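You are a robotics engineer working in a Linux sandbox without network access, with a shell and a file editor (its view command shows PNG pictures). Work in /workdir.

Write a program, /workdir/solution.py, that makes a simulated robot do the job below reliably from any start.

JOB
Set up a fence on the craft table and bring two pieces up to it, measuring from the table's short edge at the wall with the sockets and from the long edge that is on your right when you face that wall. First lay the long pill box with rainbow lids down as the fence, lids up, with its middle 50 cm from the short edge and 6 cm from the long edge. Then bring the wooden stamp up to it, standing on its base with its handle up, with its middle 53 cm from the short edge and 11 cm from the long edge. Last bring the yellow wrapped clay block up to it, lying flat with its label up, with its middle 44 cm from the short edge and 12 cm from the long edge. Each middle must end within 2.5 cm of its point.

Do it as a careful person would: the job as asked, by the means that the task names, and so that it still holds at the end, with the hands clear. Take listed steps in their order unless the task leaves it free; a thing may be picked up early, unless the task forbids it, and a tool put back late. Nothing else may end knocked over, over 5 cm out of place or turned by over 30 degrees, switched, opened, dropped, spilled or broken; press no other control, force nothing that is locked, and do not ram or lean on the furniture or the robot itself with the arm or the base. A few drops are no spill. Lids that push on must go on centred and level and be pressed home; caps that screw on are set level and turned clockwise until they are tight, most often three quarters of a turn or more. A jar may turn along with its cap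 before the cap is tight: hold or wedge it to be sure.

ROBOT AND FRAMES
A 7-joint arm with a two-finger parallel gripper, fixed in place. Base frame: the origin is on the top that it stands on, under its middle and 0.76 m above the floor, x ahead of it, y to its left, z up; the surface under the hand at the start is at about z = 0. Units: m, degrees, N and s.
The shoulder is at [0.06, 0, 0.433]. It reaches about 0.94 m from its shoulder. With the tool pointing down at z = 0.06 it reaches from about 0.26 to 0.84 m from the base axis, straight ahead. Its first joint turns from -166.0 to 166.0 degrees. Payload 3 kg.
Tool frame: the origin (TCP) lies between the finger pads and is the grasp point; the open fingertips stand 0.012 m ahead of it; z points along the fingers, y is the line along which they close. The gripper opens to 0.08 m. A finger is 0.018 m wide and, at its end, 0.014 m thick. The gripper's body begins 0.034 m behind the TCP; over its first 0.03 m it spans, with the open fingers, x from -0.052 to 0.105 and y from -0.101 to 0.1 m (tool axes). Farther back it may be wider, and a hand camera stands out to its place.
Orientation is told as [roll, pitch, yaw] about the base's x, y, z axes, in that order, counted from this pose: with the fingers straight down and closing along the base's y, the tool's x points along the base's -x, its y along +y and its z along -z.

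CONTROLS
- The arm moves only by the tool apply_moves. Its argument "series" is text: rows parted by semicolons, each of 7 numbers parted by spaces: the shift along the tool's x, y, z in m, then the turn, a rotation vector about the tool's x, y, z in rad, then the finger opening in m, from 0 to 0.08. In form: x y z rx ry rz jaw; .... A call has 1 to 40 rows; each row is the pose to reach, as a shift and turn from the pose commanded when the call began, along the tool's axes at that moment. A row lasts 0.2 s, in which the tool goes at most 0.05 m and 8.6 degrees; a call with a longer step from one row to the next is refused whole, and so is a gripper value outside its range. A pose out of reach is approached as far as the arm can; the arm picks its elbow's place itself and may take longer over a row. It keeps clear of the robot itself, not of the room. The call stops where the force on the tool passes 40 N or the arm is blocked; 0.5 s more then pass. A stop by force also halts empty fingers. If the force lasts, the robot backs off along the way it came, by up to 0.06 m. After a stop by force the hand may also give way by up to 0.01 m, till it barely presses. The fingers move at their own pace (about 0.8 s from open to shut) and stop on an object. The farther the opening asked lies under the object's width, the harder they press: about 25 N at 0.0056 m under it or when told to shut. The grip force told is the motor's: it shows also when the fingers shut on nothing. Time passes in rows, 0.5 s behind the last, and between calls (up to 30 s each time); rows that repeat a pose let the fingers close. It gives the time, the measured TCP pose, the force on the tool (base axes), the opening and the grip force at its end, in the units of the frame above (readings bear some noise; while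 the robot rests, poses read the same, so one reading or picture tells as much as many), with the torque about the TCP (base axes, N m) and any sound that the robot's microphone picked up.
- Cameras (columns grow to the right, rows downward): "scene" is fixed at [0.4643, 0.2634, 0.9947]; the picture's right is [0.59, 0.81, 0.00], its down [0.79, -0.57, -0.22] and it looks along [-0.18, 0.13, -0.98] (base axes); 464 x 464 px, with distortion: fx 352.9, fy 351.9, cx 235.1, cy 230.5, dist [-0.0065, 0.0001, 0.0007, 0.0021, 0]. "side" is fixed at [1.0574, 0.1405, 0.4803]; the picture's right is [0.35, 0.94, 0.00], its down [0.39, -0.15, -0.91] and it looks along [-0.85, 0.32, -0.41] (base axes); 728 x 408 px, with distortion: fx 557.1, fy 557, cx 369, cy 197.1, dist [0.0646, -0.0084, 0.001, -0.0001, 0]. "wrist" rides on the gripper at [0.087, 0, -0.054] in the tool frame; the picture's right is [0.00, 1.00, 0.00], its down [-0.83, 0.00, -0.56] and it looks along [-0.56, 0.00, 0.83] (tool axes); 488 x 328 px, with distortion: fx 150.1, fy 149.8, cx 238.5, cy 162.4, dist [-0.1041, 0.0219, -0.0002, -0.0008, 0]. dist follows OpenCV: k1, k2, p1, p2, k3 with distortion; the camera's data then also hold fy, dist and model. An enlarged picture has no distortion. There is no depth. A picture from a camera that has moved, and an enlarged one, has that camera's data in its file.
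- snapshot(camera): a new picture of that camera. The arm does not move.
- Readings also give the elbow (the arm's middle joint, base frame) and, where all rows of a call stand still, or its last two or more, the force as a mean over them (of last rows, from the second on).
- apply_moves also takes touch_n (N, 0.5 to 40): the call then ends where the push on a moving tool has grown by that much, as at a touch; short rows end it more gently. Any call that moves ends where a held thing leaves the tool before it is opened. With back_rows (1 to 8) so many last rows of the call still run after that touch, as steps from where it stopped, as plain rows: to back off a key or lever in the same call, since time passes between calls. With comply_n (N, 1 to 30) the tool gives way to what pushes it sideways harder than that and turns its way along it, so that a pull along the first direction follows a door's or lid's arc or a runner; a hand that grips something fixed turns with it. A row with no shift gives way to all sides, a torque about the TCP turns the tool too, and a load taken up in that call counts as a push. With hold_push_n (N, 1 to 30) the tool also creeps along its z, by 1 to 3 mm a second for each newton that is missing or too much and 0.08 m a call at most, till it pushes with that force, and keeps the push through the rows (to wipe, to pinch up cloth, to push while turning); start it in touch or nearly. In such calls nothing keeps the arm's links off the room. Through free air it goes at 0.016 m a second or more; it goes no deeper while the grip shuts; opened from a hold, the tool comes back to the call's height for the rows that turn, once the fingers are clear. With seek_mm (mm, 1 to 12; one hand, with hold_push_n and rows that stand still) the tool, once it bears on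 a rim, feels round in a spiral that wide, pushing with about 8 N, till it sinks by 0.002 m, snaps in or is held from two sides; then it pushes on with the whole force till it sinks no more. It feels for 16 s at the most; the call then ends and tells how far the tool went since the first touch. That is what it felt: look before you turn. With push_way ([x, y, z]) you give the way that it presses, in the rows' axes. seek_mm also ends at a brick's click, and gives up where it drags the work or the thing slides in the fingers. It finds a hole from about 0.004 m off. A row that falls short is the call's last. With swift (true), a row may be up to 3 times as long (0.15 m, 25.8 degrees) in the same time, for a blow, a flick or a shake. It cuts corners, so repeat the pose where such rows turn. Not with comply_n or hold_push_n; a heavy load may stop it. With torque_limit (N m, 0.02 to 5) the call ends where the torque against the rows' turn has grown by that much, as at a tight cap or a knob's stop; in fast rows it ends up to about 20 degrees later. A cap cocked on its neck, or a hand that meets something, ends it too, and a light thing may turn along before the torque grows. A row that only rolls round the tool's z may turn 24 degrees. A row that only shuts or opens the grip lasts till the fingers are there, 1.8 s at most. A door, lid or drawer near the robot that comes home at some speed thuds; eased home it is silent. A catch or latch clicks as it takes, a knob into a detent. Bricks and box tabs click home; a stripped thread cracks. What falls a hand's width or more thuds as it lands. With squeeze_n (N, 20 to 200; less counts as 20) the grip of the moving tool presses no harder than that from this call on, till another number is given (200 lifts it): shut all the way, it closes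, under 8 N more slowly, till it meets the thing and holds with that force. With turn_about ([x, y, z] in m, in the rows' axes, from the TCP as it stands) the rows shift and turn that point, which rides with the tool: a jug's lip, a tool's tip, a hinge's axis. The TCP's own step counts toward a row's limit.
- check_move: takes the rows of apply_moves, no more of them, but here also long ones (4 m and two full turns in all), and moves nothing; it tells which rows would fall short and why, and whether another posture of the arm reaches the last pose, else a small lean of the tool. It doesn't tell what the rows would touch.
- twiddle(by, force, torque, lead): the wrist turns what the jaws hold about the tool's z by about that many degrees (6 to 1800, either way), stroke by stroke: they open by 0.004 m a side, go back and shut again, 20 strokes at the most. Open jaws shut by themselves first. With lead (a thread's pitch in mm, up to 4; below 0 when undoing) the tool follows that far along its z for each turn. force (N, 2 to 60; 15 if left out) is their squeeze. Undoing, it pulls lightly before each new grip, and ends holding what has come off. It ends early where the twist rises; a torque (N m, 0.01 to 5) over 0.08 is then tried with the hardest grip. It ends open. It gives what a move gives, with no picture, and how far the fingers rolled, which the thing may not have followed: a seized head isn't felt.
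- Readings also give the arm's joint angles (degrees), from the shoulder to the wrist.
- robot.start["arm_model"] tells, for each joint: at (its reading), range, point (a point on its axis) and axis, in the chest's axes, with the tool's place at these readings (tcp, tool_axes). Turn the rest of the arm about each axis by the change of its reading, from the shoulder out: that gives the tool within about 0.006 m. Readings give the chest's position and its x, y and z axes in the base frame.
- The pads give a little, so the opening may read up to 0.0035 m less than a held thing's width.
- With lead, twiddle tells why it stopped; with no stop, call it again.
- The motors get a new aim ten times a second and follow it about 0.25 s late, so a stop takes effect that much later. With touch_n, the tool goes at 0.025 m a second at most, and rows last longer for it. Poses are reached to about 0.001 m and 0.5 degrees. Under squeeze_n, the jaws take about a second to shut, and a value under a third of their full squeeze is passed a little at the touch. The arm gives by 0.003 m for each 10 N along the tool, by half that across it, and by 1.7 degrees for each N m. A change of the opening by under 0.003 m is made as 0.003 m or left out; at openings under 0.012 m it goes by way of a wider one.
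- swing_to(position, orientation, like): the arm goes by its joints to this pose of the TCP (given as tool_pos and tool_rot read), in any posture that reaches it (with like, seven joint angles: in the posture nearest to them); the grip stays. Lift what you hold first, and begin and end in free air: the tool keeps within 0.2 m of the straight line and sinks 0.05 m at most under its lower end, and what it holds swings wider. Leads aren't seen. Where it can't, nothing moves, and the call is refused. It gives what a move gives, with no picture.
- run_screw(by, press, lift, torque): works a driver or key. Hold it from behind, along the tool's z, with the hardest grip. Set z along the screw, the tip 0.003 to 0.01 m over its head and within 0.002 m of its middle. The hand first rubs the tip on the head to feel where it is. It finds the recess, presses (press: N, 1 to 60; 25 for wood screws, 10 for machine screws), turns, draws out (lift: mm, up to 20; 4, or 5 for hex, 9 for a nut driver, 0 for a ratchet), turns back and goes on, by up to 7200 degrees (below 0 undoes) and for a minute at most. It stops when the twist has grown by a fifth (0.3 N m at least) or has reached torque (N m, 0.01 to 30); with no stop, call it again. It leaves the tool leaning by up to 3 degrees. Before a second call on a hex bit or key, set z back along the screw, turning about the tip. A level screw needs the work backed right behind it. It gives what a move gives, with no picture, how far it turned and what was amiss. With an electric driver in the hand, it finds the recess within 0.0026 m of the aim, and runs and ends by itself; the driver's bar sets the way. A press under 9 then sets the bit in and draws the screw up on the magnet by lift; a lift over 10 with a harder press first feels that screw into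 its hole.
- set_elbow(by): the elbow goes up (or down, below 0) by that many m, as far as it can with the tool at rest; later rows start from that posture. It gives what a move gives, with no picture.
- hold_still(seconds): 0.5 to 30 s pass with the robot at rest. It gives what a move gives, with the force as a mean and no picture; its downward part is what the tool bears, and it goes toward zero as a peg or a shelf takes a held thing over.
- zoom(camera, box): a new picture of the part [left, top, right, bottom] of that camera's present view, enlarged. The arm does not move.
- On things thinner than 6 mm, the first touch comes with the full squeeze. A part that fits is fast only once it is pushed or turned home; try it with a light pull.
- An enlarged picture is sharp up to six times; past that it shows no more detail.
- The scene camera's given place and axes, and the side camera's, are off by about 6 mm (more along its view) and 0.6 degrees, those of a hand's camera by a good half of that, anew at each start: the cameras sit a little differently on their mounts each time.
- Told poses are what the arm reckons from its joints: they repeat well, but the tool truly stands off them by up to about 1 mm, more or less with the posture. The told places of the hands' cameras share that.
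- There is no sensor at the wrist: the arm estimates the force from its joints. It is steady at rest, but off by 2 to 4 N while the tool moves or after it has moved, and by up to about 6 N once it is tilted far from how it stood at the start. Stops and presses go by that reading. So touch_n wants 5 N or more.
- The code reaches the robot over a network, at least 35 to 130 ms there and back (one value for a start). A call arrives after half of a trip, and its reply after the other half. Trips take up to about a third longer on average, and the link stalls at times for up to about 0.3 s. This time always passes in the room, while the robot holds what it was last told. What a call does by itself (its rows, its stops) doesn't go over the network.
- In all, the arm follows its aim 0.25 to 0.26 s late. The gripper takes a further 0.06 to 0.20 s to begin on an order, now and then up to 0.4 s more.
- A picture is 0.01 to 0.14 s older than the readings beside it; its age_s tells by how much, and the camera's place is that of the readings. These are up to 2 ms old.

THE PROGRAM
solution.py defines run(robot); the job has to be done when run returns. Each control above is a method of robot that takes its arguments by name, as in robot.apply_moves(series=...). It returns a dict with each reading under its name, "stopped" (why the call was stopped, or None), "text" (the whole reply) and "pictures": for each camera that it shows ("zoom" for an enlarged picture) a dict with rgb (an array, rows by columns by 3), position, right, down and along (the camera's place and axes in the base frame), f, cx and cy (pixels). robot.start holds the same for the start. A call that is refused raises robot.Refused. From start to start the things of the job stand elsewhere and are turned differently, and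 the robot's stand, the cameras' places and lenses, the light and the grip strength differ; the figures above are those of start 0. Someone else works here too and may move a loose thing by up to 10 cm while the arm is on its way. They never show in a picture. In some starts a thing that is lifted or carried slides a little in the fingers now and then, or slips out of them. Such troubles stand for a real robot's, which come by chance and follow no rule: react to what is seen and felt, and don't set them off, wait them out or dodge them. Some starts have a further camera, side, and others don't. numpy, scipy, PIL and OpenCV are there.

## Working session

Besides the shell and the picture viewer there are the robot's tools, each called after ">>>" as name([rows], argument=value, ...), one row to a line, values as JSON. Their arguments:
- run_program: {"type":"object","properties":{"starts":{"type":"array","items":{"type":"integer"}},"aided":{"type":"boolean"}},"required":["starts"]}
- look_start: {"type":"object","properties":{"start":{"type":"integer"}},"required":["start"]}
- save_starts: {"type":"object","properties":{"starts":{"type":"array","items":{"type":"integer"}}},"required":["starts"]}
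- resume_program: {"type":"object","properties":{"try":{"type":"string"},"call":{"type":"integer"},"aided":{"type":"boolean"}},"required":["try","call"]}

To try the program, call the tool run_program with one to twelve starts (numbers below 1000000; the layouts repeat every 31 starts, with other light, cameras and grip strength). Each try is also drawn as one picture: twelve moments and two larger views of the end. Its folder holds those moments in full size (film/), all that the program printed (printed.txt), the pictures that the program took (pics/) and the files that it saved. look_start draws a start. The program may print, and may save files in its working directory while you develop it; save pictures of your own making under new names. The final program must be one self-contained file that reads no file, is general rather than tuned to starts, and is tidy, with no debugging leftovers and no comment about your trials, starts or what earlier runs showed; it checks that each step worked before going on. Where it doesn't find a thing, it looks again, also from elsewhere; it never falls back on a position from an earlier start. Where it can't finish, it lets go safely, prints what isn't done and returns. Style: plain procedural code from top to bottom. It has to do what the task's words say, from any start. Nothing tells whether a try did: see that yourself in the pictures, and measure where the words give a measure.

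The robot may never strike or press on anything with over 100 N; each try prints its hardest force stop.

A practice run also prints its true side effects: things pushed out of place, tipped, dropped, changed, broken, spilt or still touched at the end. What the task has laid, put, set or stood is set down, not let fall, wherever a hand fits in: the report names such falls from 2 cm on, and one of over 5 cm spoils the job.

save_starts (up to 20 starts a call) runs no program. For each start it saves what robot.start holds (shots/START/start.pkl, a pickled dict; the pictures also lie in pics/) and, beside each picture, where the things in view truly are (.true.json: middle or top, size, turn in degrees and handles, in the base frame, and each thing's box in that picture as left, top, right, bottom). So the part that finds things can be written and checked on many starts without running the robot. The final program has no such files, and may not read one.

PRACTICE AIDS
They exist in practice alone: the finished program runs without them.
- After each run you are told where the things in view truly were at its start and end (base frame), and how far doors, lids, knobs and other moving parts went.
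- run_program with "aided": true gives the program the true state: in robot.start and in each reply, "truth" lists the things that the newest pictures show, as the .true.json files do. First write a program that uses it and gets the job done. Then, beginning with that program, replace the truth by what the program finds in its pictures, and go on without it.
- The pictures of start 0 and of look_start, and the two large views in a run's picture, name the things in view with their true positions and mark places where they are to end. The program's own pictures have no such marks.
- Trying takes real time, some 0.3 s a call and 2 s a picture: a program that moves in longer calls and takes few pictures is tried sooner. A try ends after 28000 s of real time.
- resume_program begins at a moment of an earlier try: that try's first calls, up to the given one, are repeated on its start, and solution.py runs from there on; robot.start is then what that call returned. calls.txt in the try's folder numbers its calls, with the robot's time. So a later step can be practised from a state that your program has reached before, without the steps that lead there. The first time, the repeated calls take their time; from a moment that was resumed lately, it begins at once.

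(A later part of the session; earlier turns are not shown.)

View /workdir/viz/a.png

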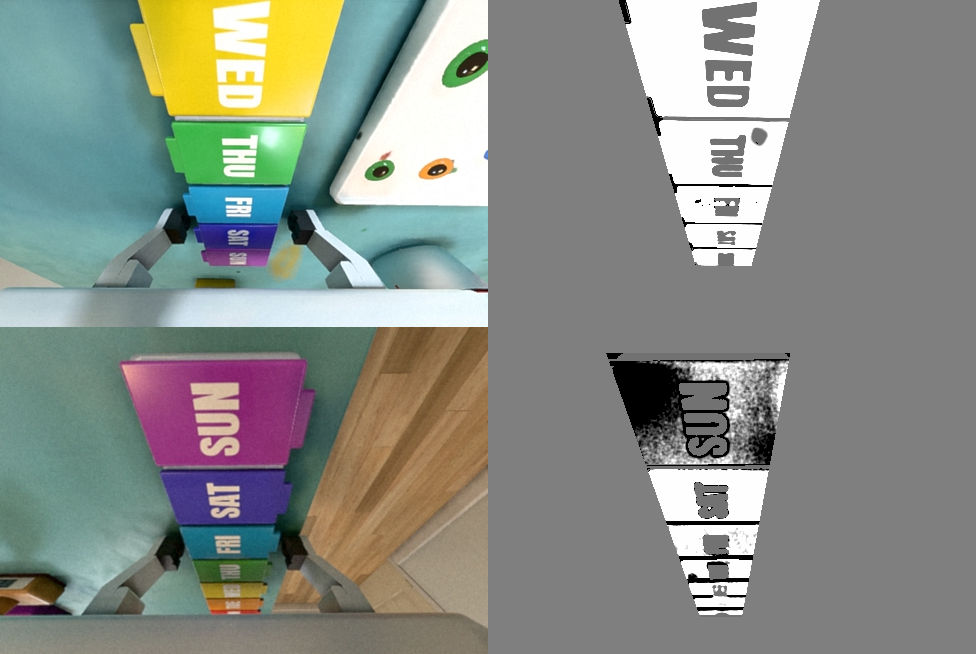

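```bash
cd /workdir && ls && wc -l src/*.py && cat src/a_head.py && cat src/c_things.py
```

```text
build.sh
dev.py
ed.py
lib0.py
m1.py
m10.py
m2.py
m3.py
m4.py
m5.py
m6.py
m7.py
m8.py
m9.py
mont.py
off.py
p1.py
p2.py
pics
runs
shots
solution.py
src
src_v0
start0
tab.py
viz
  260 src/a_head.py
  120 src/b_table.py
  204 src/c_things.py
  149 src/d_map.py
  323 src/e_plan.py
  147 src/f_look.py
  216 src/g_run.py
   25 src/z_probe.py
 1444 total
"""Lay the pill box down as a fence, then bring the stamp and the clay up to it.

The hand camera surveys the table, which gives the table's corner, the
camera's own mounting error, a map of the clutter and the three things.  Each
thing is then looked at closely, gripped, carried low, set down by touch and
measured again.

A pose is [x, y, z, yaw, pitch], of the TCP or of a thing's middle.  The fingers
always close along a level line, and a positive pitch points them towards the
hand camera's side.  Units are metres and radians.
"""
import itertools

import cv2
import numpy as np
from scipy import ndimage, optimize
from scipy.spatial.transform import Rotation

# The job, in its order: distances from the table's short edge and from its long edge.
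BOX, STAMP, CLAY = "pill box", "stamp", "yellow clay block"
GOALS = {BOX: (0.50, 0.06), STAMP: (0.53, 0.11), CLAY: (0.44, 0.12)}
TOLERANCE = 0.025
BYSTANDER = "purple clay block"

# The robot.
SHOULDER = np.array([0.06, 0.0, 0.433])
WRIST_BACK, WRIST_ASIDE = 0.207, 0.088      # from the TCP to the wrist's centre
FOLDED, STRETCHED = 0.2126, 0.7194          # from the shoulder to the wrist's centre
YAW_RANGE = np.radians([-112.0, 202.0])     # tool yaw less the arm's bearing
ROBOT_SOLIDS = [((-0.012, 0.041, 0.085), (0.178, 0.176, 0.018), 0.001),     # the stand's plate
                ((0.0, 0.0, 0.0), (0.14, 0.14, 0.1), 0.09),                 # its foot
                ((0.04, 0.0, 0.3), (0.1, 0.085, 0.22), 0.06)]               # the arm's column
FULL_OPENING = 0.08


class Trouble(Exception):
    """The job cannot be carried on."""


# ---------------------------------------------------------------- geometry

def heading(angle):
    """Level unit vectors at the given angles."""
    return np.stack([np.cos(angle), np.sin(angle)], axis=-1)


def wrapped(angle, period=2 * np.pi):
    return (angle + period / 2) % period - period / 2


def turned(yaw, pitch=0.0):
    """Rotation matrices: a pitch about y, then a yaw about z."""
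    yaw, pitch = np.broadcast_arrays(yaw, pitch)
    cy, sy, cp, sp = np.cos(yaw), np.sin(yaw), np.cos(pitch), np.sin(pitch)
    entries = [cy * cp, -sy, cy * sp, sy * cp, cy, sy * sp, -sp, 0 * cy, cp]
    return np.stack(entries, axis=-1).reshape(yaw.shape + (3, 3))


def tool_axes(poses):
    return turned(poses[..., 3], poses[..., 4]) * [-1.0, 1.0, -1.0]


def corners(xs, ys, zs):
    return np.array(list(itertools.product(xs, ys, zs)), float)


def on_table(table, points):
    """Distances of points from the table's short edge and from its long edge."""
    offset = np.asarray(points)[..., :2] - table[:2]
    return -offset @ heading(table[2]), offset @ heading(table[2] + np.pi / 2)


def table_point(table, from_short, from_long):
    return (table[:2] - np.multiply.outer(from_short, heading(table[2]))
            + np.multiply.outer(from_long, heading(table[2] + np.pi / 2)))


def hand_parts(opening):
    """The hand as convex parts in tool axes: finger pieces first, then the rest."""
    parts = []
    for side in (-1.0, 1.0):
        inner = side * opening / 2
        tip = corners((-0.009, 0.009), (inner, inner + side * 0.0145), (0.012, -0.006))
        root = corners((-0.0105, 0.0105), (inner + side * 0.008, inner + side * 0.026),
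                       (-0.027, -0.034))
        parts += [tip, np.vstack([tip[tip[:, 2] < 0], root])]
    parts.append(np.vstack([corners((-0.019, 0.019), (-0.101, 0.101), (-0.034,)),
                            corners((-0.029, 0.029), (-0.101, 0.101), (-0.11,))]))
    return parts


# ---------------------------------------------------------------- moving

def bearing_of(points):
    return np.arctan2(points[..., 1], points[..., 0] - SHOULDER[0])


def unwound(yaw, points):
    """The same yaw, counted so that the last joint can turn to it."""
    middle = bearing_of(points) + YAW_RANGE.mean()
    return middle + wrapped(yaw - middle)


def present_pose(job):
    position = np.array(job["reading"]["tool_pos"], float)
    _, pitch, yaw = np.radians(job["reading"]["tool_rot"])
    return np.r_[position, unwound(yaw, position), pitch]


def measured_axes(job):
    turn = Rotation.from_euler("xyz", job["reading"]["tool_rot"], degrees=True)
    return turn.as_matrix() * [-1.0, 1.0, -1.0]


def wrist_offset(poses):
    """From the shoulder to the wrist's centre, with the elbow up."""
    along = tool_axes(poses)[..., 2]
    bearing = bearing_of(poses)
    aside = np.stack([np.cos(bearing), np.sin(bearing), 0 * bearing], axis=-1)
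    aside -= along * np.sum(aside * along, axis=-1, keepdims=True)
    aside /= np.linalg.norm(aside, axis=-1, keepdims=True)
    return poses[..., :3] - WRIST_BACK * along - WRIST_ASIDE * aside - SHOULDER


def reach_to_spare(poses):
    """How far the arm is from being stretched or folded up; negative if out of reach."""
    distance = np.linalg.norm(wrist_offset(poses), axis=-1)
    twist = poses[..., 3] - bearing_of(poses)
    spare = np.minimum(STRETCHED - distance, distance - FOLDED - 0.01)
    return np.where((twist > YAW_RANGE[0]) & (twist < YAW_RANGE[1]), spare, -1.0)


def within_reach(poses, spare=0.02):
    """The poses, shifted outwards or inwards as far as the arm needs."""
    poses = np.array(poses, float)
    outward = heading(bearing_of(poses))
    offset = wrist_offset(poses)
    radius = np.sum(offset[..., :2] * outward, axis=-1)
    across = np.sum(offset ** 2, axis=-1) - radius ** 2
    least = np.sqrt(np.maximum((FOLDED + 0.01 + spare) ** 2 - across, 0.13 ** 2))
    most = np.sqrt(np.maximum((STRETCHED - spare) ** 2 - across, 0.0))
    poses[..., :2] += outward * (np.clip(radius, least, most) - radius)[..., None]
    return poses


def subdivided(waypoints, step, turn=np.radians(7.5)):
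    """Poses in short steps through the waypoints, without the first one."""
    poses = []
    for start, end in zip(waypoints[:-1], waypoints[1:]):
        change = np.asarray(end) - start
        count = max(np.linalg.norm(change[:3]) / step, np.linalg.norm(change[3:]) / turn, 1.0)
        poses.extend(np.linspace(start, end, int(np.ceil(count)) + 1)[1:])
    return np.array(poses)


def as_series(job, poses, opening):
    axes = measured_axes(job)
    shifts = (poses[:, :3] - job["reading"]["tool_pos"]) @ axes
    turns = Rotation.from_matrix(axes.T @ tool_axes(poses)).as_rotvec()
    for row in range(1, len(turns)):
        if np.linalg.norm(turns[row] - turns[row - 1]) > np.pi:     # past half a turn
            turns[row] *= 1 - 2 * np.pi / np.linalg.norm(turns[row])
    return "; ".join(" ".join("%.5f" % value for value in (*shift, *turn, opening))
                     for shift, turn in zip(shifts, turns))


def move(robot, job, waypoints, step=0.035, **options):
    """Go through the waypoints with the grip as it is; tell whether the tool arrived."""
    poses = subdivided([present_pose(job), *waypoints], step)
    for part in np.array_split(poses, (len(poses) + 35) // 36):
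        rows = subdivided([present_pose(job), *part, part[-1]], 0.045, np.radians(8.0))
        job["reading"] = robot.apply_moves(
            series=as_series(job, rows[:40], job["opening"]), **options)
        miss = present_pose(job) - part[-1]
        if (job["reading"]["stopped"] or np.linalg.norm(miss[:3]) > 0.008
                or np.linalg.norm(miss[3:]) > 0.06):
            "touch_n" in options or log(True, " move short", miss.round(3), (job["reading"]["stopped"] or "")[:60], job["reading"]["joint angles"])  # DEV
            return False
    return True


def set_opening(robot, job, opening):
    job["opening"] = opening
    job["reading"] = robot.apply_moves(series="0 0 0 0 0 0 %.4f" % opening)
    return job["reading"]["width"]


def arm_can_follow(robot, job, waypoints, opening):
    """Ask the robot whether its joints and its own body allow this way."""
    for step, turn in ((0.04, 0.3), (0.06, 0.45), (0.1, 0.7), (0.2, 1.0), (1.0, 1.5)):
        poses = subdivided([present_pose(job), *waypoints], step, turn)
        if len(poses) <= 40:
            break
    try:
        answer = robot.check_move(series=as_series(job, poses[:40], opening))
    except robot.Refused:
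        return False
    return "would fall short: row" not in answer["text"]


# ---------------------------------------------------------------- pictures

def project(view, points):
    """Pixel columns and rows of points; far outside the picture if behind the camera."""
    local = (points - view["position"]) @ view["axes"]
    depth = np.maximum(local[..., 2:], 1e-4)
    return local[..., :2] / depth * view["f"] + view["centre"]


def on_plane(view, pixels, height=0.0):
    """Where the rays through the pixels meet the level plane at that height."""
    local = (pixels - view["centre"]) / view["f"]
    rays = np.concatenate([local, np.ones(local.shape[:-1] + (1,))], axis=-1) @ view["axes"].T
    length = (height - view["position"][2]) / np.minimum(rays[..., 2:], -1e-3)
    return view["position"] + rays * length


def with_mounting(view, mounting):
    """The view with the camera's mounting error (shift, turn, in its own axes) put right."""
    told = view["told_axes"]
    return dict(view, position=view["told_position"] + told @ mounting[:3],
                axes=told @ Rotation.from_rotvec(mounting[3:]).as_matrix())


def fill_hull(image, pixels, value):
    hull = cv2.convexHull(np.clip(pixels * 16, -3e5, 3e5).round().astype(np.int32))
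    cv2.fillConvexPoly(image, hull, value, shift=4)


def take_view(robot, job, box):
    """An enlarged picture from the hand camera, with the hand itself masked out."""
    picture = robot.zoom(camera="wrist", box=box)["pictures"]["zoom"]
    axes = np.array([picture["right"], picture["down"], picture["along"]], float).T
    view = {"told_position": np.array(picture["position"], float),
            "told_axes": Rotation.from_matrix(axes).as_matrix(),
            "f": picture["f"], "centre": np.array([picture["cx"], picture["cy"]]),
            "rgb": np.asarray(picture["rgb"], np.uint8)}
    view = with_mounting(view, job["mounting"])
    hand = np.zeros(view["rgb"].shape[:2], np.uint8)
    tool = measured_axes(job)
    for part in hand_parts(job["reading"]["width"]):
        part = np.vstack([part + shift for shift in corners(*[(-0.0035, 0.0035)] * 3)])
        part[:, 2] = np.maximum(part[:, 2], -0.06)
        fill_hull(hand, project(view, part @ tool.T + job["reading"]["tool_pos"]), 1)
    view["open"] = hand == 0
    return with_colours(view)


def with_colours(view):
    """The view with hue, saturation and brightness, and with the table's teal marked."""
    smooth = cv2.GaussianBlur(view["rgb"].astype(np.float32) / 255, (0, 0), 0.7)
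    hue, saturation, value = cv2.split(cv2.cvtColor(smooth, cv2.COLOR_RGB2HSV))
    tealish = view["open"] & (abs(hue - 175) < 32) & (saturation > 0.2) & (value > 0.1)
    enough = tealish.sum() > 500
    usual_hue = np.median(hue[tealish]) if enough else 178.0
    usual_saturation = np.median(saturation[tealish]) if enough else 0.38
    teal = (view["open"] & (hue > usual_hue - 28) & (hue < usual_hue + 14)
            & (saturation > 0.55 * usual_saturation) & (value > 0.06))
    return dict(view, smooth=smooth, hue=hue, saturation=saturation, value=value, teal=teal,
                table_hue=usual_hue, table_value=np.median(value[tealish]) if enough else 0.45)


# ---------------------------------------------------------------- the things

def rings(*profile):
    """Points on level circles about the z axis, each given as (radius, z)."""
    circle = heading(np.linspace(0, 2 * np.pi, 12, endpoint=False))
    return np.vstack([np.c_[radius * circle, np.full(12, z)] for radius, z in profile])


# Each thing about its own middle.  "looks" are coloured convex patches, painted in
# order; "solids" are boxes (middle, half sizes) with edges rounded by a radius.
SHAPES = {
    BOX: {
        "middle": 0.011, "width": 0.042, "turn_period": 2 * np.pi,
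        "looks": [("lid %d" % lid, corners((lid * 0.026 - 0.0908, lid * 0.026 - 0.0652),
                                           (-0.0212, 0.0198), (0.014,))) for lid in range(7)],
        "solids": [((0, -0.002, 0.002), (0.092, 0.023, 0.013), 0.001)]},
    STAMP: {
        "middle": 0.039, "width": 0.030, "turn_period": np.pi,
        "looks": [("wood", corners((-0.0155, 0.0155), (-0.0305, 0.0305), (-0.035, -0.02))),
                  ("wood", rings((0.0085, -0.02), (0.0072, -0.006))),
                  ("wood", rings((0.0072, -0.006), (0.014, 0.014), (0.0155, 0.023),
                                 (0.0138, 0.031), (0.008, 0.037), (0.001, 0.039)))],
        "solids": [((0, 0, -0.029), (0.016, 0.031, 0.01), 0.001),
                   ((0, 0, -0.005), (0.009, 0.009, 0.02), 0.008),
                   ((0, 0, 0.02), (0.0155, 0.0155, 0.019), 0.015)]},
    **{name: {
        "middle": 0.0075, "width": 0.052, "turn_period": np.pi / 2,
        "looks": [(colour, corners((-0.0255, 0.0255), (-0.0255, 0.0255), (-0.006, 0.0065))),
                  ("label", corners((-0.022, 0.022), (-0.0115, 0.0115), (0.0078,)))],
        "solids": [((0, 0, 0), (0.026, 0.026, 0.0075), 0.002)]}
       for name, colour in ((CLAY, "yellow"), (BYSTANDER, "purple"))},
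}
LID_HUES = ((3, 14), (31, 11), (51, 11), (125, 28), (200, 12), (241, 18), (293, 24))
LYING_HEIGHT = 0.016


def placed(points, pose):
    return points @ turned(pose[3], pose[4]).T + pose[:3]


def solid_corners(solid, margin=0.0):
    return np.array(solid[0]) + corners(*[(-half - margin, half + margin) for half in solid[1]])


def over_table(view, table, margin):
    """Which pixels look at the table top rather than past it."""
    rows, columns = np.indices(view["open"].shape)
    ground = on_plane(view, np.stack([columns, rows], axis=-1))
    from_short, from_long = on_table(table, ground)
    return (from_short > margin) & (from_long > margin) & (from_short < 1.6) & (from_long < 0.7)


def colour_evidence(view, table):
    """For each colour of the things: +1 where a pixel has it, -1 where it has another."""
    hue, saturation = view["hue"], view["saturation"]
    lit = ~view["teal"] & (view["value"] > 0.25 * view["table_value"])
    pale = lit & (saturation < 0.3)
    beyond = ~over_table(view, table, 0.003)

    def match(centre, spread, least):
        degree = np.clip((spread - abs(wrapped(hue - centre, 360.0))) / 4 + 0.5, 0, 1)
        return degree * lit * np.clip((saturation - least) / 0.12 + 0.5, 0, 1)

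    evidence = {"wood": np.maximum(2 * match(33, 13, 0.42) - 1, np.where(pale, -0.3, -1.0)),
                "yellow": np.maximum(2 * match(52, 12, 0.48) - 1, np.where(pale, -0.5, -1.0)),
                "purple": np.maximum(2 * match(296, 26, 0.35) - 1, np.where(pale, -0.5, -1.0)),
                "label": np.where(pale, 1.0, -1.0)}
    for lid, (centre, spread) in enumerate(LID_HUES):
        evidence["lid %d" % lid] = np.maximum(2 * match(centre, spread, 0.2) - 1,
                                              np.where(pale, -0.1, -1.0))
    like_floor = beyond & (match(33, 18, 0.25) > 0)
    for colour in evidence:
        hidden = ~view["open"] | (like_floor & (colour in ("wood", "yellow")))
        evidence[colour] = np.where(hidden, 0.0, evidence[colour]).astype(np.float32)
    return evidence


def agreement(view, name, pose):
    """The evidence under a thing at that pose: its sum, the part in sight, the whole area."""
    looks = SHAPES[name]["looks"]
    patches = [project(view, placed(points, pose)) for _, points in looks]
    low = np.floor(np.vstack(patches).min(axis=0)).astype(int)
    high = np.ceil(np.vstack(patches).max(axis=0)).astype(int) + 1
    if (high - low).max() > 1500:
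        return 0.0, 0.0, 1.0
    painted = np.zeros((high - low)[::-1], np.uint8)
    for number, patch in enumerate(patches, 1):
        fill_hull(painted, patch - low, number)
    area = max(np.count_nonzero(painted), 1)
    left, top = np.maximum(low, 0)
    right, bottom = np.minimum(high, view["open"].shape[::-1])
    if right <= left or bottom <= top:
        return 0.0, 0.0, area
    painted = painted[top - low[1]:bottom - low[1], left - low[0]:right - low[0]]
    values = np.concatenate([view["evidence"][colour][top:bottom, left:right][painted == number]
                             for number, (colour, _) in enumerate(looks, 1)])
    return float(values.sum()), np.count_nonzero(values), area


def refine(view, name, pose, freedoms):
    """Shift a pose along the rows of freedoms till the thing covers its colours best."""
    best = agreement(view, name, pose)[0]
    count = len(freedoms)
    ways = np.array([way for way in itertools.product((-1, 0, 1), repeat=count)
                     if 0 < np.count_nonzero(way) <= 2]) @ freedoms
    for scale in (1.0, 0.5, 0.25, 0.12):
        for _ in range(8):
            scores = [agreement(view, name, pose + scale * way)[0] for way in ways]
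            if max(scores) <= best:
                break
            best, pose = max(scores), pose + scale * ways[int(np.argmax(scores))]
    total, in_sight, area = agreement(view, name, pose)
    return {"pose": pose, "fit": total / max(in_sight, 1), "in_sight": in_sight / area,
            "pixels": total}


def table_freedoms(name):
    return np.array([[0.004, 0, 0, 0, 0], [0, 0.004, 0, 0, 0],
                     [0, 0, 0, 0.05 if name == BOX else 0.14, 0]])


def blob_middles(view, colour, height, least, most):
    """Places on a level plane of the patches of a colour with an area between those given."""
    mask = (view["evidence"][colour] > 0.3).astype(np.uint8)
    mask = cv2.morphologyEx(mask, cv2.MORPH_CLOSE, np.ones((3, 3)))
    _, _, stats, middles = cv2.connectedComponentsWithStats(mask)
    places = on_plane(view, middles[1:], height)
    depths = (places - view["position"]) @ view["axes"][:, 2]
    areas = stats[1:, cv2.CC_STAT_AREA] * (depths / view["f"]) ** 2
    order = [index for index in np.argsort(-areas) if least < areas[index] < most]
    return places[order[:6], :2]


def first_guesses(view, name):
    """Poses worth trying for a thing, one list for each way in which it may rest."""
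    middle = SHAPES[name]["middle"]
    yaws = np.linspace(0, 2 * np.pi, 24, endpoint=False)
    if name == BOX:
        return [[np.r_[place - (lid - 3) * 0.026 * heading(yaw), middle, yaw, 0.0]
                 for lid in (0, 3, 5, 6)
                 for place in blob_middles(view, "lid %d" % lid, 0.025, 1e-4, 4e-3)[:3]
                 for yaw in yaws]]
    if name != STAMP:
        return [[np.r_[place + shift * heading(yaw + np.pi / 2), middle, yaw, 0.0]
                 for place in blob_middles(view, SHAPES[name]["looks"][0][0], 0.012, 1.5e-4, 9e-3)
                 for yaw in yaws[:12] for shift in (-0.018, 0.0, 0.018)]]
    standing = [np.r_[place, middle, yaw, 0.0] for height in (0.02, 0.035, 0.05)
                for place in blob_middles(view, "wood", height, 3e-4, 2e-2)
                for yaw in yaws[:12:2]]
    lying = [np.r_[place + 0.005 * heading(yaw), LYING_HEIGHT, yaw, np.pi / 2]
             for place in blob_middles(view, "wood", LYING_HEIGHT, 3e-4, 2e-2) for yaw in yaws]
    return [standing, lying]


def convincing(sighting):
    return sighting["fit"] > 0.5 and sighting["in_sight"] > 0.5 and sighting["pixels"] > 60


def sightings_of(view, name, table):
    """The best sighting of a thing in a view for each way in which it may rest."""
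    sightings = []
    for guesses in first_guesses(view, name):
        guesses.sort(key=lambda guess: -agreement(view, name, guess)[0])
        tried = [refine(view, name, guess, table_freedoms(name)) for guess in guesses[:3]]
        tried = [sighting for sighting in tried if convincing(sighting)
                 and min(on_table(table, sighting["pose"])) > -0.01
                 and on_table(table, sighting["pose"])[1] < 0.6]
        if tried:
            sightings.append(max(tried, key=lambda sighting: sighting["pixels"]))
    return sightings


def support(views, name, pose):
    """How well several views bear out a pose; tells a standing stamp from a lying one."""
    shares = [agreement(view, name, pose) for view in views]
    return sum(max(total / area, 0.0) for total, _, area in shares)


def silhouette(view, pose, solids, margin=0.0):
    mask = np.zeros(view["open"].shape, np.uint8)
    for solid in solids:
        points = placed(solid_corners(solid, margin), pose)
        depths = (points - view["position"]) @ view["axes"][:, 2]
        if depths.max() > 0.02:
            points += np.maximum(0.02 - depths, 0.0)[:, None] * view["axes"][:, 2]
            fill_hull(mask, project(view, points), 1)
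    return mask > 0


def read_view(view, table, earlier):
    """Note in the view which of the things show where; none is found inside another."""
    view["evidence"] = colour_evidence(view, table)
    view["sightings"] = {}
    for name, covered in ((BOX, ("wood", "yellow", "purple")), (CLAY, ("wood",)), (STAMP, ()),
                          (BYSTANDER, ())):
        sightings = sightings_of(view, name, table)
        if sightings:
            best = max(sightings, key=lambda one: support([view, *earlier], name, one["pose"]))
            view["sightings"][name] = best
            taken = silhouette(view, best["pose"], SHAPES[name]["solids"])
            for colour in covered:
                view["evidence"][colour][taken] = 0.0
```

```bash
cd /workdir && cat src/f_look.py src/g_run.py
```

```text
# ---------------------------------------------------------------- looking

WIDE_VIEW, NEAR_VIEW = [0, 0, 488, 280], [80, 0, 408, 220]


def pose_change(name, pose, other):
    """How far the thing's ends lie apart in the two poses."""
    period = SHAPES[name]["turn_period"] if pose[4] == 0 else 2 * np.pi
    length = 0.07 if name == BOX else 0.03
    return (np.linalg.norm(pose[:3] - other[:3]) + 0.05 * abs(pose[4] - other[4])
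            + length * abs(wrapped(pose[3] - other[3], period)))


def has_gone(view, name, pose):
    """Whether the view shows bare table where the thing should be."""
    total, in_sight, area = agreement(view, name, pose)
    outline = silhouette(view, pose, SHAPES[name]["solids"]) & view["open"]
    return in_sight > max(0.4 * area, 60) and total < 0 and view["teal"][outline].mean() > 0.4


def note_sightings(job, view):
    """Keep for each thing the sharpest sighting that still holds."""
    for name in SHAPES:
        pose, sighting = job["things"].get(name), view["sightings"].get(name)
        if pose is not None and sighting is not None:
            stale = agreement(view, name, pose)[0] < 0.4 * sighting["pixels"]
        else:
            stale = pose is not None and has_gone(view, name, pose)
        if stale:
            print("The %s is no longer where it was." % name)
            del job["things"][name]
        if sighting is not None:
            sharpness = sighting["pixels"] * sighting["in_sight"] ** 4
            if name not in job["things"] or sharpness > 0.7 * job["sharpness"][name]:
                job["things"][name], job["sharpness"][name] = sighting["pose"], sharpness


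def look(robot, job):
    """Take a view from here and bring the things and the map up to date."""
    view = take_view(robot, job, NEAR_VIEW)
    read_view(view, job["table"], [])
    note_sightings(job, view)
    add_to_map(job, view)
    job["clutter"] = clutter_distances(job)


def travel(robot, job, goal):
    """Take the empty hand to a pose in free air; tell whether it got there."""
    start = present_pose(job)
    way = next((way for way in free_ways(job, goal)
                if arm_can_follow(robot, job, way, job["opening"])), None)
    if way is None:
        log(True, " no travel", goal.round(2), job["reading"]["joint angles"])  # DEV
        return False
    if move(robot, job, way):
        return True
    if job["reading"]["stopped"]:
        poses = np.vstack([start, subdivided([start, *way], 0.02, 0.15)])
        reached = np.linalg.norm((poses - present_pose(job)) * [1, 1, 1, 0.1, 0.1], axis=1).argmin()
        move(robot, job, poses[max(reached - 4, 0):max(reached, 1)][::-1], 0.02)
        job["bumps"] += 1
        if job["bumps"] > 1:
            raise Trouble("the arm keeps meeting something that it does not see")
    return False


def viewpoint(place, height, yaw, pitch):
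    pose = np.r_[place, height, yaw, pitch]
    pose[3] = unwound(yaw, pose)
    return within_reach(pose, 0.04)


def survey_poses(table):
    """Poses from which the hand camera sees all of the table within reach, from many sides."""
    base = on_table(table, SHOULDER)[0]
    far = max(0.42, base - 0.7)
    spots = ((base - 0.44, 0.12, 0.3, 0.0, -0.1), (far, 0.12, 0.32, 0.0, -0.42),
             (far, 0.16, 0.32, -1.0, -0.2), (far, 0.1, 0.3, 0.9, -0.2),
             (far, 0.14, 0.3, 2.9, 0.0), (base - 0.52, 0.32, 0.28, 3.45, 0.0),
             (base - 0.3, 0.42, 0.3, 3.6, 0.0), (base - 0.32, 0.24, 0.28, 1.8, 0.0),
             (base - 0.46, 0.1, 0.28, 1.87, 0.0))
    return [viewpoint(table_point(table, from_short, from_long), height, table[2] + yaw, pitch)
            for from_short, from_long, height, yaw, pitch in spots]


def views_from(robot, job, poses, box):
    """Views from those of the poses, all high over the table, that the arm can get to."""
    return [take_view(robot, job, box) for pose in poses
            if arm_can_follow(robot, job, [pose], job["opening"]) and move(robot, job, [pose])]


def find_table(robot, job):
    """Look round for the table's corner, survey the table and return the views."""
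    bearing = bearing_of(present_pose(job))
    ahead = SHOULDER[:2] + 0.48 * heading(bearing)
    first = []
    for turn in (0.0, 0.9, -0.9, 1.6, -1.5):
        first += views_from(robot, job, [viewpoint(ahead, 0.36, bearing + turn, -0.3)], WIDE_VIEW)
        table = rough_table(first) if first else None
        if table is None:
            continue
        views = views_from(robot, job, survey_poses(table)[:2], NEAR_VIEW)
        table = rough_table(views) if views else None
        if table is None:
            continue
        views += views_from(robot, job, survey_poses(table)[2:], NEAR_VIEW)
        fit = fine_table(first + views, table)
        if fit is not None:
            job["table"], job["mounting"] = fit
            return [with_mounting(view, job["mounting"]) for view in views]
    raise Trouble("the table's edges were not found")


def survey(robot, job):
    views = find_table(robot, job)
    for number, view in enumerate(views):
        read_view(view, job["table"], views[:number])
    for name in SHAPES:
        poses = [view["sightings"][name]["pose"] for view in views if name in view["sightings"]]
        if poses:
            job["things"][name] = max(poses, key=lambda pose: support(views, name, pose))
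            job["sharpness"][name] = max(agreement(view, name, job["things"][name])[0]
                                         for view in views)
    for view in views:
        add_to_map(job, view)
    job["clutter"] = clutter_distances(job)


def poses_round(place, height):
    """Poses that look down on a place from several sides."""
    bearing = bearing_of(place)
    return [viewpoint(place[:2] - 0.02 * heading(bearing + turn), height, bearing + turn, pitch)
            for turn, pitch in ((-1.3, 0.0), (0.0, -0.25), (1.4, 0.0), (3.0, 0.2))]


def find_things(robot, job):
    """Look for any of the job's things that is missing: near by first, then all over."""
    for pose in poses_round(present_pose(job), 0.22) + survey_poses(job["table"]):
        if set(GOALS) <= set(job["things"]):
            return
        if travel(robot, job, pose):
            look(robot, job)
    for name in GOALS:
        if name not in job["things"]:
            raise Trouble("the %s was not found" % name)


# ---------------------------------------------------------------- handling

def shift_since(job, believed):
    """The most that any thing has shifted from the poses believed; endless if one is lost."""
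    return max(pose_change(name, pose, job["things"][name]) if name in job["things"] else np.inf
               for name, pose in believed.items())


def approach(robot, job, name):
    """Plan a transfer and go above its grip; plan anew while closer looks show something else."""
    looked_round = False
    for attempt in range(10):
        find_things(robot, job)
        plan = plan_step(robot, job, name)
        log_plan(job, name, plan)  # DEV
        if (plan is None or plan["cost"] > 20) and not looked_round:
            looked_round = True
            for pose in poses_round(job["things"][name], 0.2):
                if travel(robot, job, pose):
                    look(robot, job)
            continue
        if (plan is None or plan["cost"] > 30) and name == CLAY and drag_clay(robot, job):
            continue
        if plan is None:
            break
        believed = dict(job["things"])
        set_opening(robot, job, plan["opening"])
        if not travel(robot, job, way_up(plan["pick"])[-1]):
            job["failed"].append(plan["pick"])
            continue
        look(robot, job)
        if shift_since(job, believed) < 0.005 + 0.002 * attempt:
            pick = tool_poses(plan["name"], plan["grip"], same_turn(
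                plan["name"], job["things"][plan["name"]], believed[plan["name"]]))
            pick[3] = plan["pick"][3] + wrapped(pick[3] - plan["pick"][3])
            plan["route"][0] += pick - plan["pick"]
            return dict(plan, pick=pick)
    raise Trouble("no safe way was found to move the %s" % name)


def drag_clay(robot, job):
    """Slide the clay to where it can be gripped; tell whether that was tried."""
    drag = plan_drag(robot, job) if job["drags"] < 3 else None
    if drag is None:
        return False
    job["drags"] += 1
    start, end = drag
    set_opening(robot, job, 0.0)
    if travel(robot, job, way_up(start)[-1]):
        left = feel_down(robot, job, way_up(start)[1::-1], 8, 0.005)
        if left < 0.005 and is_still_there(robot, job, CLAY, 0.008):
            left = feel_down(robot, job, [raised(start, -0.005)], 6, 0.002)
            if job["reading"]["stopped"] and left < 0.009:
                press = raised(present_pose(job), -0.002)
                move(robot, job, [press, press + end - start], 0.005)
                log(True, " dragged", job["reading"]["force"], left)  # DEV
        let_go(robot, job, 0.0)
    set_opening(robot, job, FULL_OPENING)
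    job["sharpness"][CLAY] = 0.0
    look(robot, job)
    return True


def same_turn(name, pose, like):
    """The pose, turned by the thing's symmetry to lie nearest to another."""
    yaw = like[3] + wrapped(pose[3] - like[3], SHAPES[name]["turn_period"])
    return np.r_[pose[:3], yaw, pose[4]]


def is_still_there(robot, job, name, within):
    """Whether a picture from close by shows the thing where it is believed to be."""
    pose = job["things"][name]
    view = take_view(robot, job, WIDE_VIEW)
    view["evidence"] = colour_evidence(view, job["table"])
    sighting = refine(view, name, pose, table_freedoms(name))
    log(pose_change(name, pose, sighting["pose"]) > 0.004 or sighting["fit"] < 0.5, " close", name[:6], "z %.3f fit %.2f sight %.2f" % (present_pose(job)[2], sighting["fit"], sighting["in_sight"]), ((sighting["pose"] - pose) * [1e3, 1e3, 1e3, 57, 57]).round(1))  # DEV
    return sighting["fit"] > 0.3 and pose_change(name, pose, sighting["pose"]) < within


def feel_down(robot, job, waypoints, force, step):
    """Go down through the waypoints till the tool touches something; tell the height left."""
    for _ in range(4):
        before = present_pose(job)[2]
        ahead = [pose for pose in waypoints[:-1] if pose[2] < before] + [waypoints[-1]]
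        move(robot, job, ahead, step, touch_n=force)
        left = present_pose(job)[2] - waypoints[-1][2]
        log(left > 0.014, " feel left %.4f" % left, (job["reading"]["stopped"] or "")[:70], job["reading"]["force"])  # DEV
        if not job["reading"]["stopped"] or left < 0.008 or before - present_pose(job)[2] < 0.003:
            break
    return left


def is_holding(job, name):
    return abs(job["reading"]["width"] - SHAPES[name]["width"]) < 0.005


def pick_up(robot, job, plan):
    """Go down round the thing, seeing on the way that it is still there, and grip it."""
    name = plan["name"]
    for waypoints, within in ((way_up(plan["pick"])[1::-1], 0.008), ([plan["pick"]], 0.012)):
        if feel_down(robot, job, waypoints, 8, 0.005) > 0.005:
            print("The hand met something on its way down to the %s." % name)
            return False
        if not is_still_there(robot, job, name, within):
            print("The %s is not under the fingers." % name)
            return False
    set_opening(robot, job, 0.0)
    log(not is_holding(job, name), " grip", job["reading"]["width"], job["reading"]["grasp_force"], job["reading"]["force"], job["reading"]["joint angles"])  # DEV
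    return is_holding(job, name)


def carry(robot, job, plan):
    """Lift the thing a little and carry it over its place; tell whether it is still held."""
    name = plan["name"]
    arrived = move(robot, job, plan["route"][:1], 0.01) and is_holding(job, name)
    arrived = arrived and move(robot, job, plan["route"][1:], 0.02)
    log(not (arrived and is_holding(job, name)), " carried", arrived, job["reading"]["width"], present_pose(job).round(3))  # DEV
    return arrived and is_holding(job, name)


def set_down(robot, job, name, put):
    """Lower what is held till the table bears it."""
    if feel_down(robot, job, [raised(put, 0.008)], 6, 0.005) < 0.003:
        feel_down(robot, job, [raised(put, -0.005)], 6, 0.002)
    if name == BOX and present_pose(job)[2] > put[2]:
        # A box that has slid down hangs on a pad by a lid's tab: unhook it before opening.
        set_opening(robot, job, job["reading"]["width"] + 0.004)
        move(robot, job, [raised(put, -0.001)], 0.002, touch_n=6)


def let_go(robot, job, opening):
    """Open the fingers and take them straight up."""
    set_opening(robot, job, opening)
    up = way_up(present_pose(job))
    move(robot, job, up[:1], 0.012)
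    move(robot, job, up[1:])


def transfer(robot, job, name):
    """One try at a step: take a thing, put it down where planned, and see how it lies."""
    plan = approach(robot, job, name)
    name = plan["name"]
    job["detours"][name] += not plan.get("final")
    if not pick_up(robot, job, plan):
        job["failed"].append(plan["pick"])
        let_go(robot, job, plan["opening"])
    else:
        job["held"] = plan
        del job["things"][name]
        if carry(robot, job, plan):
            set_down(robot, job, name, plan["put"])
        else:
            print("The %s did not stay in the fingers all the way." % name)
            put_down_here(robot, job)
        job["held"] = None
        let_go(robot, job, RELEASE_OPENINGS[name])
    job["sharpness"][name] = 0.0
    look(robot, job)
    find_things(robot, job)
    log(plan.get("final") and not is_in_place(job, name, 0.012), " after", name[:6], np.round(on_table(job["table"], job["things"][name]), 4), np.degrees(job["things"][name][3:] - [job["table"][2], 0]).round(0), "t", job["reading"]["clock"])  # DEV


def put_down_here(robot, job):
    """If the fingers still hold the thing, set it down right below them."""
    plan = job["held"]
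    if plan is not None and job["reading"]["width"] > 0.01:
        here = present_pose(job)
        set_down(robot, job, plan["name"], raised(here, plan["put"][2] - here[2]))


def stand_back(robot, job):
    """Lift the hand well clear and take a last look at the fence."""
    for pose in poses_round(table_point(job["table"], *GOALS[STAMP]), 0.24)[1:]:
        if travel(robot, job, pose):
            return look(robot, job)


def run(robot):
    job = {"reading": robot.start, "opening": FULL_OPENING, "mounting": np.zeros(6),
           "table": None, "things": {}, "sharpness": {}, "held": None,
           "detours": dict.fromkeys(GOALS, 0), "failed": [], "bumps": 0, "drags": 0, "mapped": [],
           "free": np.zeros(MAP_SHAPE, bool), "hits": np.zeros(MAP_SHAPE, np.uint8)}
    try:
        survey(robot, job)
        for _ in range(16):
            if all(is_in_place(job, name) for name in GOALS):
                stand_back(robot, job)
                find_things(robot, job)
            undone = [name for name in GOALS if not is_in_place(job, name)]
            if not undone:
                break
            transfer(robot, job, undone[0])
    except (Trouble, robot.Refused) as trouble:
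        print("Stopped: %s." % trouble)
        if job["held"] is not None:
            put_down_here(robot, job)
            let_go(robot, job, RELEASE_OPENINGS[job["held"]["name"]])
    for name in GOALS:
        if is_in_place(job, name, TOLERANCE):
            print("The %s is %.1f cm from its point." % (name, 100 * miss_of(job, name)))
        else:
            print("Not done: the %s is not in its place." % name)


def log_plan(job, name, p):  # DEV
    import pickle  # DEV
    job["n"] = job.get("n", 0) + 1  # DEV
    pickle.dump({k: job[k] for k in ("table", "mounting", "things", "detours", "reading")} | {"filled": np.packbits(job["clutter"] < 0)}, open("job%02d.pkl" % job["n"], "wb"))  # DEV
    if p is None: return print(name, "NO PLAN")  # DEV
    rel = lambda q: np.degrees(wrapped(q[3] - job["table"][2]))  # DEV
    log(p["cost"] > 9 or not p.get("final"), p["name"][:6], "F" if p.get("final") else "detour", "c%.0f" % p["cost"], "from %.3f %.3f" % on_table(job["table"], job["things"][p["name"]]), "off%.3f pit%.0f" % (p["grip"][1], np.degrees(p["grip"][2])), "yaw %.0f>%.0f" % (rel(p["pick"]), rel(p["put"])), "op", p["opening"], "to %.3f %.3f" % on_table(job["table"], p["place"]), "lift %.3f" % (p["route"][0, 2] - p["pick"][2]), len(p["route"]))  # DEV
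def log(loud, *words):  # DEV
    print(*words, file=open("log.txt", "a"))  # DEV
    if loud: print(*words)  # DEV
```

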